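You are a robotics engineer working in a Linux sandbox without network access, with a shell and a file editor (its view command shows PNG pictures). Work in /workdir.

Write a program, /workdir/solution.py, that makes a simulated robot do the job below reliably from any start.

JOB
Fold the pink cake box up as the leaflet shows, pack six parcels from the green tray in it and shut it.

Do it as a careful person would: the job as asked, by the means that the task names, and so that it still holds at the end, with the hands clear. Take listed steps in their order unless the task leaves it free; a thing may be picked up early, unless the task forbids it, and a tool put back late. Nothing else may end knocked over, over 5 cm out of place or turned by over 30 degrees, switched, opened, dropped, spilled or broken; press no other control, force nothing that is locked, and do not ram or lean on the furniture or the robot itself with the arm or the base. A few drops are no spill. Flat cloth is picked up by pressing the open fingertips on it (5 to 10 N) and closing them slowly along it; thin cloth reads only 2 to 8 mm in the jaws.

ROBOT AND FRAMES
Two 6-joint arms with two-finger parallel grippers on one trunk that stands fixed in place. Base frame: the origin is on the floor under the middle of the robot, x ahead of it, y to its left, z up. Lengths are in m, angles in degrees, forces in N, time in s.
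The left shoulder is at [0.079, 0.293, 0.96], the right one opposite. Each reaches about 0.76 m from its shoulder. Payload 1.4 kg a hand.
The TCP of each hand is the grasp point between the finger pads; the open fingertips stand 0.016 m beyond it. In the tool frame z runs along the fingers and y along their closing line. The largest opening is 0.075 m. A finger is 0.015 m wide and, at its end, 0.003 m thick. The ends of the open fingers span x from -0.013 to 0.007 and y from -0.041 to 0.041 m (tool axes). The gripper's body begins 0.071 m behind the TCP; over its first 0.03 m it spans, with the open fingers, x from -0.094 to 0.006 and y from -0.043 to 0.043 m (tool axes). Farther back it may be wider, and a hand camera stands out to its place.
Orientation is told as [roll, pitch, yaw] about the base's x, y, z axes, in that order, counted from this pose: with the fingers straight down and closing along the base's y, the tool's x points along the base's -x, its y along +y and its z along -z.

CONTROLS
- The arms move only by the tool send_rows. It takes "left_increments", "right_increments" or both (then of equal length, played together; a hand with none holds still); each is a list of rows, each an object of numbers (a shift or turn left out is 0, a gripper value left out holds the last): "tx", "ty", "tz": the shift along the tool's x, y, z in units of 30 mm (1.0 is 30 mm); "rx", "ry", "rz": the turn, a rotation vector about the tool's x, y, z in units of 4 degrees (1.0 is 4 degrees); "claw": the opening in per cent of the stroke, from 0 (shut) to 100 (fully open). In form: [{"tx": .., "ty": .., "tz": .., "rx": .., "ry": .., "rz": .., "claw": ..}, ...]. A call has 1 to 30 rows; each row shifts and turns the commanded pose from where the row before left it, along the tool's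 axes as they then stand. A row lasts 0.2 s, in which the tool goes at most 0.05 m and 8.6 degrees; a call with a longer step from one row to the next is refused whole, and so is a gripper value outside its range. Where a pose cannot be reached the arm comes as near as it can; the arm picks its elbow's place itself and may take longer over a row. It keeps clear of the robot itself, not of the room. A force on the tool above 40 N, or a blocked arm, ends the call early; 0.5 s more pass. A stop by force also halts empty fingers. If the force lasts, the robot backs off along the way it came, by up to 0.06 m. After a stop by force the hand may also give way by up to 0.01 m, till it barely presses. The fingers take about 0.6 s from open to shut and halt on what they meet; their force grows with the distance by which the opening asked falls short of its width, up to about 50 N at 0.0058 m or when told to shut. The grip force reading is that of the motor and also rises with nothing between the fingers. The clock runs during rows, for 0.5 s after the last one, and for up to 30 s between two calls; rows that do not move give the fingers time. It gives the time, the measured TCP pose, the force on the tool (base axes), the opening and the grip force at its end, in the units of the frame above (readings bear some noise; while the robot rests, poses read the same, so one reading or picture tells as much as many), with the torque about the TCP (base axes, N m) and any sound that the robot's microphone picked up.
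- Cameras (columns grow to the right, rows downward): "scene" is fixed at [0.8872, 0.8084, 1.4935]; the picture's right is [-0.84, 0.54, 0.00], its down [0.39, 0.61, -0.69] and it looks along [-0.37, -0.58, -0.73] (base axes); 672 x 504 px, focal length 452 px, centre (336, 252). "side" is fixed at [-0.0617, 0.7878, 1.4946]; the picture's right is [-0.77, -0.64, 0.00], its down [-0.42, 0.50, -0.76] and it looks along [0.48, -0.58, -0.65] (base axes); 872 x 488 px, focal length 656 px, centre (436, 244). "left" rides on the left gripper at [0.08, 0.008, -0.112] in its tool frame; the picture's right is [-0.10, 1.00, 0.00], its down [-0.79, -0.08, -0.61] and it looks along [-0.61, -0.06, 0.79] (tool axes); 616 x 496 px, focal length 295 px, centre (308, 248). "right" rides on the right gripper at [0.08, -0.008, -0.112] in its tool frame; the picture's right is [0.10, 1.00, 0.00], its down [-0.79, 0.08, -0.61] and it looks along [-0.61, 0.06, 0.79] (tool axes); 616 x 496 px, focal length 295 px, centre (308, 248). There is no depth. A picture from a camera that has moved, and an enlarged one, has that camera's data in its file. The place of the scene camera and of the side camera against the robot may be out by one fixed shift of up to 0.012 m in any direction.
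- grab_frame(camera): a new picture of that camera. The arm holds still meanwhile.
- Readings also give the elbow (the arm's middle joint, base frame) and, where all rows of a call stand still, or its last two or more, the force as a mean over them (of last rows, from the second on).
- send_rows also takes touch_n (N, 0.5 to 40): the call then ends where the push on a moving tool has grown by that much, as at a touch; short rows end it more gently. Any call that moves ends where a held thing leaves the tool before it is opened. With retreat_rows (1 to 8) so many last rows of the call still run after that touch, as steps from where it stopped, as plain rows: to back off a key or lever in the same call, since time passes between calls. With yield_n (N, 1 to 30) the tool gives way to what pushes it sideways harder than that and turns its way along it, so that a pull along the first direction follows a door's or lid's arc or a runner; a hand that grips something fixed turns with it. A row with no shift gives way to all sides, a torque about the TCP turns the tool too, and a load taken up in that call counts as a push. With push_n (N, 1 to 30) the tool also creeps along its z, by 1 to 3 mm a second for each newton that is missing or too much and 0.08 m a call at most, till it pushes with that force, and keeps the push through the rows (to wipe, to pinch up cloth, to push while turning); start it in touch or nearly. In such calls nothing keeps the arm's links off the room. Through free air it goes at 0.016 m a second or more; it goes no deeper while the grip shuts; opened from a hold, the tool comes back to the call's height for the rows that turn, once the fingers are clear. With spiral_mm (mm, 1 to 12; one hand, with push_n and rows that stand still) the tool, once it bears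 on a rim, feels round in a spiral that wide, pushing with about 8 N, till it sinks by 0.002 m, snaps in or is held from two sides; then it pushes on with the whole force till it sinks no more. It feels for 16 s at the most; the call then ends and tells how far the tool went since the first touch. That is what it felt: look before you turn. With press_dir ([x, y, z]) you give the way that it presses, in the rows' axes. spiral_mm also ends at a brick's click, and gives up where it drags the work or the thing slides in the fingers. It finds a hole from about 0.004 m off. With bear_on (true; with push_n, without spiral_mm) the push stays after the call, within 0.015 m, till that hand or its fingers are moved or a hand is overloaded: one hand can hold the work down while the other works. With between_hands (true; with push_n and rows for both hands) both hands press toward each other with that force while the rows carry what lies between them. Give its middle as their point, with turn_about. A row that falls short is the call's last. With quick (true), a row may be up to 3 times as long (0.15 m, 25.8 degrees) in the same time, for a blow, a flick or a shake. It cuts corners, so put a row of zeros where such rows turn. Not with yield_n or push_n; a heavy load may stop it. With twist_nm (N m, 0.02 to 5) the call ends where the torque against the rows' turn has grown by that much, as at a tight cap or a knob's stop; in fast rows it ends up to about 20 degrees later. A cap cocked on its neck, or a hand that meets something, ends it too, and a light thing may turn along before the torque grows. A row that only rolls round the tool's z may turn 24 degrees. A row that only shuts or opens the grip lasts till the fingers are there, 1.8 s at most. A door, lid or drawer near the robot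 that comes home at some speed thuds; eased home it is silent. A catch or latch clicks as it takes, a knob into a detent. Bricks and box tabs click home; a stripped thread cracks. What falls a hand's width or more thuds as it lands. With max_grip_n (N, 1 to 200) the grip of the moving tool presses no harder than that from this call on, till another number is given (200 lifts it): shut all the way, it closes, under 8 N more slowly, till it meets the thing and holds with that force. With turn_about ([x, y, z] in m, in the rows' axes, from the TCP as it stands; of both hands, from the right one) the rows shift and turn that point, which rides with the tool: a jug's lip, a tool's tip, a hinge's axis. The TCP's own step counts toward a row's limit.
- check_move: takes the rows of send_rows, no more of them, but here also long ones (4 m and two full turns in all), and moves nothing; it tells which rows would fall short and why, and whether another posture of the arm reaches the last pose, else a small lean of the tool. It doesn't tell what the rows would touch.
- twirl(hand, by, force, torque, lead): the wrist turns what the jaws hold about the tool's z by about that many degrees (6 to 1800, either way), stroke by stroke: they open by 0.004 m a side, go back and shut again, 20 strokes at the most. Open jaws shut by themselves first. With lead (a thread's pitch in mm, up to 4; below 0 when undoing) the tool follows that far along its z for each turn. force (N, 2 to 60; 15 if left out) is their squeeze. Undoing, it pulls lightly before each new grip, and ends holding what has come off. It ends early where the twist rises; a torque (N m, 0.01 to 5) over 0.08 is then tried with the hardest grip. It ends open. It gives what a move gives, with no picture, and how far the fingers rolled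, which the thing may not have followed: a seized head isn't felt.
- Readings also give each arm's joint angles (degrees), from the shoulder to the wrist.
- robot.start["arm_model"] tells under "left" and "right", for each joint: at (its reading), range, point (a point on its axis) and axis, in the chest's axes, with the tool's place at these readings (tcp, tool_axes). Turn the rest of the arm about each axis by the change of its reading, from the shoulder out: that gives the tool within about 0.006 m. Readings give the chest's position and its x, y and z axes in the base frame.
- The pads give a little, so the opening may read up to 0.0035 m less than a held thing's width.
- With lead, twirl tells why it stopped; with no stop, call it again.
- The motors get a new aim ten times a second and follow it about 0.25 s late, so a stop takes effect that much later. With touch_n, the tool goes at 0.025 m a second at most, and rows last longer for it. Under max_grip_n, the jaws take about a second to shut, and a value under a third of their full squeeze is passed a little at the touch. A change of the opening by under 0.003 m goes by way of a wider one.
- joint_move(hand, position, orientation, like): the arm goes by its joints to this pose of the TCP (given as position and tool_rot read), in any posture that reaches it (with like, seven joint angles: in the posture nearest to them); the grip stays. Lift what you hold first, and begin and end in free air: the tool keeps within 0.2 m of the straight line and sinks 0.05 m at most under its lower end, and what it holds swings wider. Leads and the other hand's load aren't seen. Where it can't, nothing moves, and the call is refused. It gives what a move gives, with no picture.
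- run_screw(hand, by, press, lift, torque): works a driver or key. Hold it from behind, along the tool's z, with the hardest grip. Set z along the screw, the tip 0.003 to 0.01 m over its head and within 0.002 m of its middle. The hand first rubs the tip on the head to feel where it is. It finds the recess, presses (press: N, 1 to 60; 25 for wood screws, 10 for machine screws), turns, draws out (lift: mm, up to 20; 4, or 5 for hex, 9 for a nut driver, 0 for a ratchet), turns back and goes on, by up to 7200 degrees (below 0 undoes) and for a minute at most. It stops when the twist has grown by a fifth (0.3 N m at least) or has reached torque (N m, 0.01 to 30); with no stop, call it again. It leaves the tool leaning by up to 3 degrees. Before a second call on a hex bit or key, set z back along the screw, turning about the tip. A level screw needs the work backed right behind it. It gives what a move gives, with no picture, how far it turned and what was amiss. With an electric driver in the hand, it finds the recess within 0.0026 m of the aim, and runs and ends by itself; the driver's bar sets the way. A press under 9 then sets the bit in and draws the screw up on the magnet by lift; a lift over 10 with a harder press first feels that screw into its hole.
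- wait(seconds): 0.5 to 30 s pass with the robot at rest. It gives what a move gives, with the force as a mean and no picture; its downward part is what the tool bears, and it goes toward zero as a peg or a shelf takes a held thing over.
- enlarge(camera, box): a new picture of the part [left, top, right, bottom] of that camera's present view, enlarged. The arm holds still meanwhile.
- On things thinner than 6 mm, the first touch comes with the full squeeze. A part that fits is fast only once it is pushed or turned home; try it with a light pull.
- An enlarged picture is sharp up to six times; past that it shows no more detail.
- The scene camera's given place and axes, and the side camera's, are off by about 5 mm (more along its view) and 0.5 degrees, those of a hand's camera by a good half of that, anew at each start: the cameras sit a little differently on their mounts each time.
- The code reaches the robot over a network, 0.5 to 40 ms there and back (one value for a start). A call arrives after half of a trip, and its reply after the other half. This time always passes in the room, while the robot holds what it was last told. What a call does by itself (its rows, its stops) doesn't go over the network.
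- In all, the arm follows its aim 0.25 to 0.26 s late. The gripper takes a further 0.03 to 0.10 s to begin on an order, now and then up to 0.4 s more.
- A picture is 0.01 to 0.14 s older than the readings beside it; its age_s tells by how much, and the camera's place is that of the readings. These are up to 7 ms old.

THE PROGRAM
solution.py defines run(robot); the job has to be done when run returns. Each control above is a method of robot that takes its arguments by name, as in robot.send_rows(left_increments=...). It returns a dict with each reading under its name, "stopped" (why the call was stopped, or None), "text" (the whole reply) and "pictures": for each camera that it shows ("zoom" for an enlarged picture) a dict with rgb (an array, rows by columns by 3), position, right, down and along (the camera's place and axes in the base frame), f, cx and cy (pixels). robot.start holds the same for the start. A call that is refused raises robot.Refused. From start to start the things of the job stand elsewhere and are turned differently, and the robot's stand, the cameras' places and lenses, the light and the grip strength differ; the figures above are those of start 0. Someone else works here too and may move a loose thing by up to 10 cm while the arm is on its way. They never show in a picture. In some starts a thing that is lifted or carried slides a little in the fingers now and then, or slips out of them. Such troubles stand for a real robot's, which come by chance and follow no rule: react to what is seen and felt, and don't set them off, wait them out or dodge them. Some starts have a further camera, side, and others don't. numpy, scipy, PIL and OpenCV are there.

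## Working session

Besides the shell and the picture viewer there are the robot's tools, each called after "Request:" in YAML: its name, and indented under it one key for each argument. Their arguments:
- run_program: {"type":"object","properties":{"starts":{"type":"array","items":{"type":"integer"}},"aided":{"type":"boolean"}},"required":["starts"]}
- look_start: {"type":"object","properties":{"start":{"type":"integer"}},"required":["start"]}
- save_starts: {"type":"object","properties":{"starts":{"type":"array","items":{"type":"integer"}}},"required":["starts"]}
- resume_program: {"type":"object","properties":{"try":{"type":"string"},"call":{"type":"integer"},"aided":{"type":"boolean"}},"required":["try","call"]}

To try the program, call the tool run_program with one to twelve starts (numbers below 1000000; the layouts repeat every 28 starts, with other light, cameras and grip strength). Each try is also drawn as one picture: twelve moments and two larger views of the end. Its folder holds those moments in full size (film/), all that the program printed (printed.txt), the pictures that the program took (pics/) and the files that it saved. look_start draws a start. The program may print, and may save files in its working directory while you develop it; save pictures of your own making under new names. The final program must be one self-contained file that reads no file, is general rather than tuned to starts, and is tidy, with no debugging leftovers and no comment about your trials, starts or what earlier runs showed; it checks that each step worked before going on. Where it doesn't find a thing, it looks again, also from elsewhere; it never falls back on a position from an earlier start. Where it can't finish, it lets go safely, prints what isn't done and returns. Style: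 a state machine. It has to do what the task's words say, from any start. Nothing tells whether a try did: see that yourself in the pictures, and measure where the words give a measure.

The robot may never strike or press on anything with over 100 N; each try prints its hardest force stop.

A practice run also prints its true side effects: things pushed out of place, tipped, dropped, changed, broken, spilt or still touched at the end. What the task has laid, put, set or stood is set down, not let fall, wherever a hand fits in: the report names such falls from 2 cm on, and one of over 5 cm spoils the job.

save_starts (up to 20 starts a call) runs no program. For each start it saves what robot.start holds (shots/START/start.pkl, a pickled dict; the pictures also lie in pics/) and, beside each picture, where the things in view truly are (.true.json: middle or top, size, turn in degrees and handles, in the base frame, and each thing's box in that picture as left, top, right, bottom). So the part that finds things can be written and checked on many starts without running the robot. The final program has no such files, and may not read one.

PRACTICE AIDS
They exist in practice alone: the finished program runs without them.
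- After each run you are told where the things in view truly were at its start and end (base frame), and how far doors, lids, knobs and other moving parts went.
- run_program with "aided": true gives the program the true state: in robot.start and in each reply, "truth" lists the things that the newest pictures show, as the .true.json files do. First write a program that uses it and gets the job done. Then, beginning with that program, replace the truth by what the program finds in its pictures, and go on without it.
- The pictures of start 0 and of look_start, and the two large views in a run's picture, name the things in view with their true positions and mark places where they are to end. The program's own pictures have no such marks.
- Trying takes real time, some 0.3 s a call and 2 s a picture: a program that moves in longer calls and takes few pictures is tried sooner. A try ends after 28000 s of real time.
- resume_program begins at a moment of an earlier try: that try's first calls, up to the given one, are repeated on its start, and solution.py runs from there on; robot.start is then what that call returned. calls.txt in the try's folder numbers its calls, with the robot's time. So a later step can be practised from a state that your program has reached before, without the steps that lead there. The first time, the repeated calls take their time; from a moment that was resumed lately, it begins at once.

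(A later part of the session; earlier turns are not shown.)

View /workdir/pics/a.png

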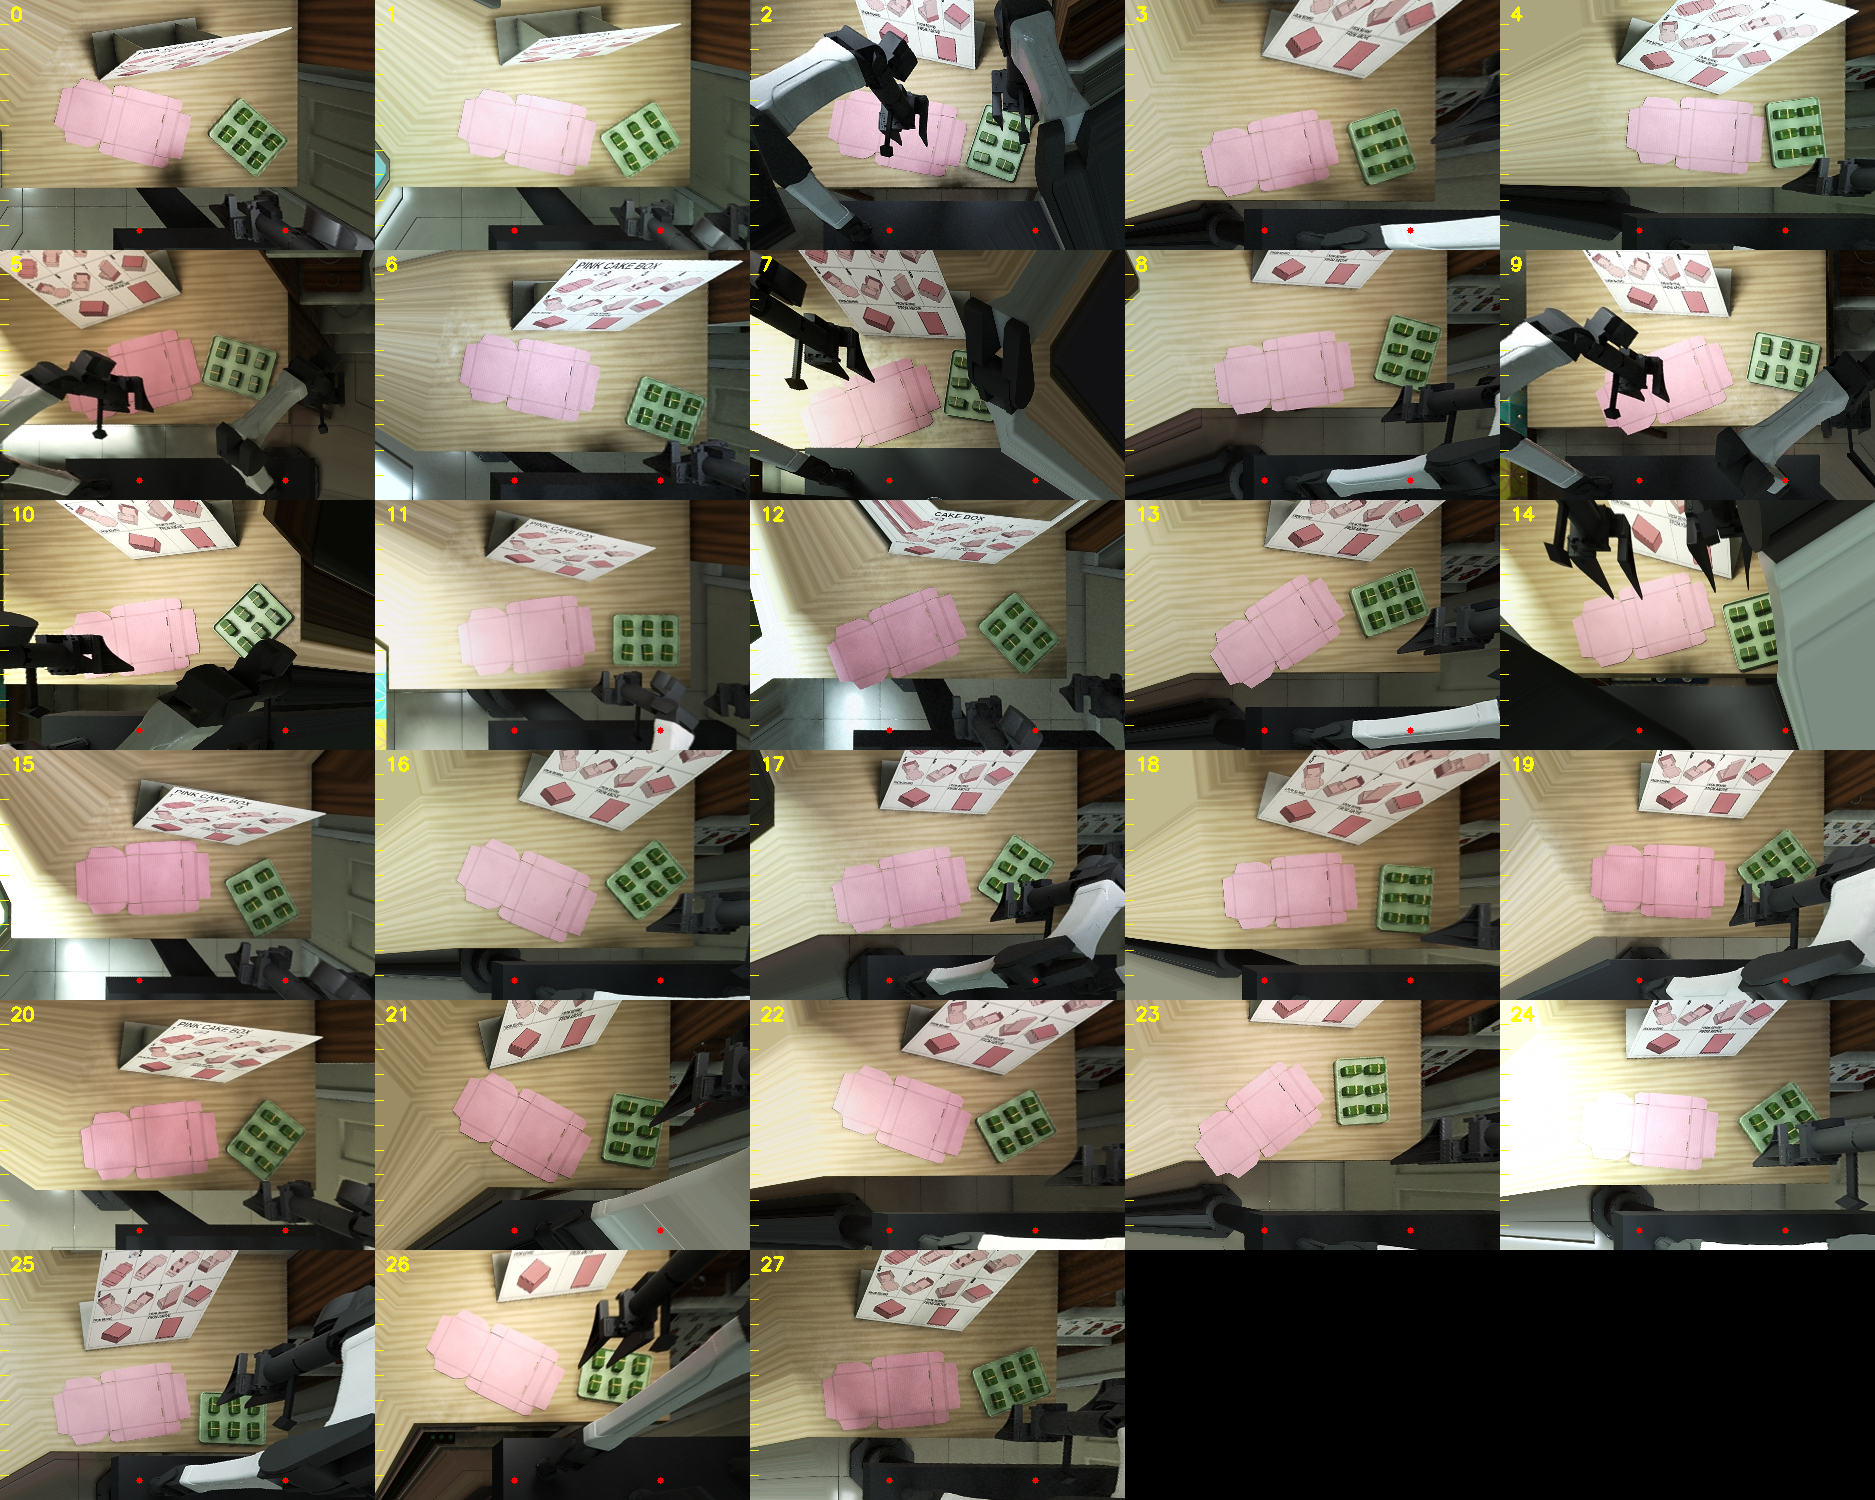

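```bash
cd /workdir && ls src dev && wc -l src/*
```

```text
dev:
a1.py
a2.py
a3.py
a4.py
a5.py
a6.py
base.py
common.py
dev.py
e1.py
e10.py
e11.py
e12.py
e13.py
e14.py
e15.py
e2.py
e3.py
e4.py
e5.py
e6.py
e7.py
e8.py
e9.py
fit0.py
lib.py
model.py
tr.py
x.py

src:
1_basics.py
2_box.py
3_arm.py
4_sight.py
6_motion.py
7_folds.py
   62 src/1_basics.py
   91 src/2_box.py
  194 src/3_arm.py
  361 src/4_sight.py
  206 src/6_motion.py
  317 src/7_folds.py
 1231 total
```

```bash
cd /workdir && cat src/1_basics.py src/2_box.py src/3_arm.py
```

```text
"""Fold the pink cake box, pack the six parcels and shut it."""
import re
from itertools import product

import cv2
import numpy as np
from scipy.spatial.transform import Rotation

TABLE = 0.72
UP = np.array([0., 0., 1.])
FINGERS_DOWN = np.diag([-1., 1., -1.])


class Trouble(Exception):
    """A step did not turn out as it should."""


def unit(v):
    v = np.asarray(v, float)
    return v / np.linalg.norm(v)


def turn(vector):
    """Rotation matrix of a rotation vector."""
    return cv2.Rodrigues(np.asarray(vector, float))[0]


def turn_vector(matrix):
    return Rotation.from_matrix(matrix).as_rotvec()


def about(axis, degrees):
    return turn(unit(axis) * np.radians(degrees))


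def nearest_rotation(matrix):
    u, _, v = np.linalg.svd(matrix)
    return u @ v


def cross(a, b):
    return a[..., [1, 2, 0]] * b[..., [2, 0, 1]] - a[..., [2, 0, 1]] * b[..., [1, 2, 0]]


def spun(vectors, axis, angles):
    """Vectors turned about a unit axis, each by its own angle."""
    cos, sin = np.cos(angles)[..., None], np.sin(angles)[..., None]
    return vectors * cos + cross(axis, vectors) * sin + axis * (vectors * axis).sum(-1, keepdims=True) * (1 - cos)


def angle_about(axis, start, end):
    """The turn about a unit axis that takes one vector toward another."""
    return np.arctan2((cross(start, end) * axis).sum(-1), (start * end).sum(-1) - (start @ axis) * (end @ axis))


def mm(*values):
    return np.array(values, float) / 1000



def ray(degrees):
    return np.array([np.cos(np.radians(degrees)), np.sin(np.radians(degrees))])

# ---------------------------------------------------------------- the box
CARD = 0.003


def _mirror(outline):
    return [(-x, y) for x, y in outline[::-1]]


def _both(half):
    return half + _mirror(half)


def _panels():
    """name -> (parent, a point of the hinge, outward direction, outline); flat, in mm."""
    side = [(94.55, -83.2), (143.6, -83.2), (143.6, 83.2), (94.55, 83.2)]
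    front_ear = [(97.5, -142), (131.7, -142), (141.7, -122.5), (141.7, -83.2), (97.5, -83.2)]
    back_ear = [(97.5, 83.2), (141.7, 83.2), (141.7, 119.7), (132, 139), (97.5, 139)]
    wing = [(90, 142), (99.5, 144.6), (107, 150), (114.8, 158.7), (123, 172), (131, 187),
            (131, 275), (90, 290.5)]
    panels = {
        'floor': (None, (0, 0), (0, 1), _both([(94.55, -86.6), (94.55, 86.6)])),
        'front': ('floor', (0, -86.6), (0, -1), _both([(96, -135.7), (96, -91), (94.55, -86.6)])),
        'rim': ('front', (0, -135.7), (0, -1), _both([(92, -142.3), (92, -135.7)])),
        'inner': ('rim', (0, -142.3), (0, -1),
                  _both([(34.6, -188), (36, -191), (68, -191), (69.3, -188), (89.2, -188), (91.7, -142.3)])),
        'back': ('floor', (0, 86.6), (0, 1), _both([(94.5, 86.6), (94.5, 136)])),
        'lid': ('back', (0, 136), (0, 1), _both([(90.3, 136), (90.3, 298)])),
        'tuck': ('lid', (0, 298), (0, 1), _both([(85.3, 298), (74, 338)])),
    }
    for name, sign, flip in (('far', 1, list), ('near', -1, _mirror)):
        panels[name] = ('floor', (sign * 94.55, 0), (sign, 0), flip(side))
        panels[name + ' front ear'] = (name, (0, -83.2), (0, -1), flip(front_ear))
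        panels[name + ' back ear'] = (name, (0, 83.2), (0, 1), flip(back_ear))
        panels[name + ' wing'] = ('lid', (sign * 90, 0), (sign, 0), flip(wing))
    return {name: (parent, np.array([*hinge, 0]) / 1000, np.array([*out, 0.]), np.array(outline) / 1000)
            for name, (parent, hinge, out, outline) in panels.items()}


PANELS = _panels()
SLOTS = [np.array(o) / 1000 for s in ([(33.8, -81.8), (33.8, -77.1), (70.3, -77.1), (70.3, -81.8)],)
         for o in (s, _mirror(s))]


def carried_by(hinges):
    """The panels that move when these creases are folded."""
    moved = set(hinges)
    for name, (parent, *_) in PANELS.items():
        if parent in moved:
            moved.add(name)
    return moved


def inside(outline, points):
    """Which of the points lie within the polygon."""
    x, y = points[:, 0, None], points[:, 1, None]
    (x0, y0), (x1, y1) = outline.T, np.roll(outline, -1, 0).T
    crosses = ((y0 > y) != (y1 > y)) & (x < x0 + (y - y0) * (x1 - x0) / (y1 - y0 + 1e-12))
    return crosses.sum(1) % 2 == 1


def _edge_samples(spacing=0.004):
    """Points along the cut edges: their panel, place and outward normal in the flat blank."""
    owner, place, normal = [], [], []
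    for index, (name, (_, _, _, outline)) in enumerate(PANELS.items()):
        for loop in [outline] + (SLOTS if name == 'floor' else []):
            for a, b in zip(loop, np.roll(loop, -1, 0)):
                count = int(np.linalg.norm(b - a) / spacing)
                out = unit([(b - a)[1], (a - b)[0]])
                for t in (np.arange(count) + 0.5) / max(count, 1):
                    point = a + t * (b - a)
                    beyond = (point + 0.0008 * out)[None]
                    if loop is not outline or not any(inside(p[3], beyond)[0] for p in PANELS.values()):
                        owner.append(index), place.append([*point, 0]), normal.append([*out, 0])
    return np.array(owner), np.array(place), np.array(normal)


EDGE_OWNER, EDGE_PLACE, EDGE_NORMAL = _edge_samples()


def panel_frames(angles):
    """Turn and shift of each panel from the flat blank to the box's frame."""
    frames = {}
    for name, (parent, hinge, out, _) in PANELS.items():
        if parent is None:
            frames[name] = np.eye(3), np.zeros(3)
            continue
        turn, shift = frames[parent]
        fold = turn @ cv2.Rodrigues(np.array([out[1], -out[0], 0]) * np.radians(angles.get(name, 0.)))[0]
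        frames[name] = fold, turn @ hinge + shift - fold @ hinge
    return frames


# ---------------------------------------------------------------- the arms
FINGERTIP = 0.016
STROKE = 0.075
TRUNK = 0.15
JOINTS = [0, 1, 3, 4, 5, 6]
# The errors of an arm: a small turn and shift ahead of each joint, each joint's sag per N m,
# and the turn and shift of the camera on its mount.
ARM_ERRORS = 48
SAG, MOUNT = slice(36, 42), slice(42, 48)
USUAL_SAG = np.radians([0, 0.03, 0.05, 0.5, 0.6, 0])
MOTOR_GIVE = np.radians([0.17, 0.17, 0.14, 3.0, 3.0, 4.5])


def finger_points(side, opening):
    """Corners of a finger in the tool's frame."""
    profile = mm((6, 16, 3), (-7, 16, 3), (6, -14, 8), (-33, -14, 7), (6, -53, 24), (-65, -40, 14),
                 (-94, -48, 22), (-94, -66, 22), (6, -66, 24))
    return np.array([(x, side * (opening / 2 + y), z) for x, z, thick in profile for y in (0, thick)])


def block_points(low, high):
    return mm(*[(x, y, z) for x in (low[0], high[0]) for y in (low[1], high[1]) for z in (low[2], high[2])])


PALM = block_points((-96, -45, -85), (7, 45, -63))
WRIST = block_points((-92, -30, -190), (-14, 30, -85))
STALK = block_points((-20, -20, -134), (100, 20, -98))


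def _outline_points(sections, spacing):
    """Points round a body that is given by its cross-sections: z, least and most x, least and most y."""
    sections, points = np.array(sections, float), []
    for z in np.linspace(sections[0, 0], sections[-1, 0], int(np.ptp(sections[:, 0]) / spacing) + 2):
        x0, x1, y0, y1 = (np.interp(z, sections[:, 0], column) for column in sections.T[1:])
        xs, ys = (np.linspace(a, b, int((b - a) / spacing) + 2) for a, b in ((x0, x1), (y0, y1)))
        points += [(x, y, z) for x in xs for y in ys if x in (x0, x1) or y in (y0, y1) or z == sections[-1, 0]]
    return np.array(points) / 1000


FINGER_SKIN = _outline_points([(-66, -94, 6, 0, 24), (-48, -94, 6, 0, 20), (-40, -65, 6, 0, 17), (-26, -45, 6, 0, 12),
                               (-6, -26, 6, 0, 7), (16, -7, 6, 0, 3)], 9)
BODY_SKIN = np.vstack([_outline_points([(-100, -96, 7, -55, 55), (-64, -96, 7, -55, 55)], 12),
                       _outline_points([(-225, -90, 0, -40, 40), (-100, -90, -5, -35, 35)], 18),
                       _outline_points([(-134, 0, 100, -22, 22), (-96, 0, 100, -22, 22)], 12)])


def hand_skin(opening):
    """Points all over the hand, and the gap that each should keep from other things."""
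    finger = FINGER_SKIN + [0, opening / 2, 0]
    points = np.vstack([finger, finger * [1, -1, 1], BODY_SKIN])
    return points, np.clip(0.12 * (FINGERTIP - points[:, 2]) - 0.001, -0.003, 0.01)


class Arm:
    """Kinematics of one arm, as its motors read it and as it truly stands."""

    def __init__(self, name, start, errors):
        model, chest = start['arm_model'][name], np.round(start['chest position'], 3)
        self.name, self.errors = name, errors
        self.home = np.radians(model['at'])[JOINTS]
        self.limits = np.radians(model['range'])[JOINTS]
        self.points = np.array(model['point'])[JOINTS] + chest
        self.axes = np.array([unit(a) for a in np.array(model['axis'])[JOINTS]])
        self.tcp = np.array(model['tcp']) + chest
        self.tool = nearest_rotation(np.array(model['tool_axes']).T)
        self.read(start)
        self.command = self.reading

    def error_spread(self):
        spread = np.zeros(ARM_ERRORS)
        for i, axis in enumerate(self.axes):
            spread[6 * i:6 * i + 6] = [np.radians(0.3)] * 3 + [0.0008] * 3
        spread[:6] = [np.radians(1.0)] * 3 + [0.003] * 3
        spread[SAG] = np.radians([1e-3, 0.05, 0.15, 0.3, 0.3, 0.1])
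        spread[MOUNT] = [np.radians(0.35)] * 3 + [0.004] * 3
        cover = np.diag(spread ** 2)
        for i, axis in enumerate(self.axes):
            cover[6 * i:6 * i + 3, 6 * i:6 * i + 3] += np.outer(axis, axis) * np.radians(1.2 if i < 2 else 2.2) ** 2
        return cover

    def read(self, reply):
        name = self.name
        self.joints = np.radians(reply[name + '_joint angles'])[JOINTS]
        self.reading = (np.array(reply[name + '_position']),
                        Rotation.from_euler('xyz', reply[name + '_tool_rot'], degrees=True).as_matrix() @ FINGERS_DOWN)
        self.opening = reply[name + '_grip_width']
        self.force = np.array(reply.get(name + '_mean force', reply[name + '_ft_force']))

    def chain(self, joints, errors=None):
        """TCP, tool axes, and for each joint its point, its axis and the axes of the link ahead of it."""
        links, points = np.zeros((6, 3, 3)), np.zeros((6, 3))
        axes, shift = np.eye(3), np.zeros(3)
        for i in range(6):
            links[i], points[i] = axes, axes @ self.points[i] + shift
            if errors is not None:
                points[i] += axes @ errors[6 * i + 3:6 * i + 6]
                axes = axes @ turn(errors[6 * i:6 * i + 3])
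            axes = axes @ turn(self.axes[i] * (joints[i] - self.home[i]))
            shift = points[i] - axes @ self.points[i]
        return axes @ self.tcp + shift, axes @ self.tool, points, np.einsum('ijk,ik->ij', links, self.axes), links

    def weight_torques(self, joints):
        tcp, tool, points, axes, _ = self.chain(joints)
        centres = np.array([points[0], (points[1] + points[2]) / 2, (points[2] + points[3]) / 2,
                            points[4], points[5], tcp + tool @ mm(-40, 0, -100)])
        weights = 9.81 * np.array([0, 1.5, 1.0, 0.45, 0.4, 0.7])
        levers = np.array([weights[i:] @ (centres[i:] - points[i]) for i in range(6)])
        return (cross(levers, -UP) * axes).sum(1)

    def true_chain(self, joints):
        return self.chain(joints + (USUAL_SAG + self.errors[SAG]) * self.weight_torques(joints), self.errors)

    def corrected(self, place, axes):
        """Where a frame on the hand truly is that the motors read at this place."""
        (read_tcp, read_tool), (tcp, tool) = self.chain(self.joints)[:2], self.true_chain(self.joints)[:2]
        change = tool @ read_tool.T
        return tcp + change @ (place - read_tcp), change @ axes

    @property
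    def pose(self):
        return self.corrected(*self.reading)

    def reach(self, tcps, tools):
        """Rough joint readings for many poses at once, and the degrees that are left to the nearest limit."""
        (base, shoulder, elbow, wrist, side, roll), (swing, pitch, _, _, yaw, twist) = self.points, self.axes
        crossing = side + yaw * ((roll - side) @ yaw)
        hubs = tcps + tools @ ((crossing - self.tcp) @ self.tool)
        turns = np.zeros(hubs.shape[:-1] + (6,))
        turns[..., 0] = angle_about(swing, crossing - base, hubs - base)
        centres = base + spun(hubs - base, swing, -turns[..., 0])
        ahead, across = (spun(tools @ (v @ self.tool), swing, -turns[..., 0]) for v in (twist, yaw))
        turns[..., 4] = (np.arcsin(np.clip(ahead @ pitch, -1, 1)) - np.arcsin(twist @ pitch)) * np.sign(cross(yaw, twist) @ pitch)
        bend = angle_about(pitch, spun(twist, yaw, turns[..., 4]), ahead)
        turns[..., 5] = angle_about(twist, yaw, spun(spun(across, pitch, -bend), yaw, -turns[..., 4]))
        span = centres - spun(crossing - wrist, pitch, bend) - shoulder
        upper, lower = elbow - shoulder, wrist - elbow
        cosine = ((span ** 2).sum(-1) - upper @ upper - lower @ lower) / (2 * np.linalg.norm(upper) * np.linalg.norm(lower))
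        turns[..., 2] = np.arccos(np.clip(cosine, -1, 1)) - angle_about(pitch, upper, lower)
        turns[..., 1] = angle_about(pitch, upper + spun(lower, pitch, turns[..., 2]), span)
        turns[..., 3] = bend - turns[..., 1] - turns[..., 2]
        offsets = (self.errors[:36].reshape(6, 6)[:, :3] * self.axes).sum(1)
        joints = (self.home + turns - offsets + np.pi) % (2 * np.pi) - np.pi
        room = np.minimum(np.degrees(joints - self.limits[:, 0]) - [0, 0, 20, 0, 0, 0], np.degrees(self.limits[:, 1] - joints) - [0, 0, 8, 0, 0, 0])
        return joints, np.minimum(room.min(-1), (hubs[..., 0] - TRUNK) * 500)

    def solve(self, tcp, tool, seed=None, margin=2.):
        """Joint readings that bring the hand truly to this pose, or None."""
        low, high = self.limits[:, 0] + np.radians(margin), self.limits[:, 1] - np.radians(margin)
        if seed is None:
            seed = self.reach(tcp, tool)[0]
        joints, last = np.clip(seed, low, high), np.inf
        for _ in range(40):
            place, axes, points, joint_axes, _ = self.true_chain(joints)
            miss = np.r_[tcp - place, 0.2 * turn_vector(tool @ axes.T)]
            size = np.linalg.norm(miss)
            if size < 1e-4:
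                return joints
            if abs(last - size) < 2e-5:
                break
            slopes = np.vstack([cross(joint_axes, place - points).T, 0.2 * joint_axes.T])
            step = slopes.T @ np.linalg.solve(slopes @ slopes.T + 5e-5 * np.eye(6), miss)
            joints, last = np.clip(joints + step * min(1, 0.4 / np.abs(step).max()), low, high), size
        return None

    def pushing(self, joints, force, point):
        """Joint aims with which the soft arm, standing at these angles, pushes so at a point of the tool."""
        tcp, tool, points, axes, _ = self.true_chain(joints)
        return joints + (MOTOR_GIVE + USUAL_SAG) * (cross(axes, tcp + tool @ point - points) @ force)

    def blocks(self, joints=None, opening=None):
        """The hand and forearm as blocks: middle, axes and half size."""
        tcp, tool, points = self.true_chain(self.joints if joints is None else joints)[:3]
        half = 500 * (self.opening if opening is None else opening)
        corners = [((-28, -half - 7, -8), (6, half + 7, 16)), ((-55, -half - 14, -33), (6, half + 14, -8)),
                   ((-96, -half - 24, -66), (7, half + 24, -33)), ((-96, -62, -100), (7, 62, -64)),
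                   ((-90, -42, -260), (0, 42, -100)), ((0, -22, -134), (100, 22, -96))]
        blocks = [(tcp + tool @ (mm(*low) + mm(*high)) / 2, tool, (mm(*high) - mm(*low)) / 2) for low, high in corners]
        for start, end in zip(points[2:5], points[3:6]):
            axes = np.linalg.qr(np.column_stack([end - start, UP, [1, 2, 3]]))[0]
            blocks.append(((start + end) / 2, axes, np.array([np.linalg.norm(end - start) / 2, 0, 0]) + 0.045))
        return blocks

    def hand_parts(self, opening=None):
        opening = self.opening if opening is None else opening
        return [finger_points(1, opening), finger_points(-1, opening), PALM, WRIST, STALK]

    def bodies(self):
        """The arm as convex point clouds in the room, the hand's parts first."""
        tcp, tool, points = self.true_chain(self.joints)[:3]
        ball = np.vstack([np.eye(3), -np.eye(3), block_points((-600,) * 3, (600,) * 3)])
        links = [np.vstack([points[i] + 0.05 * ball, points[i + 1] + 0.05 * ball]) for i in range(1, 5)]
        return [tcp + part @ tool.T for part in self.hand_parts()] + links
```

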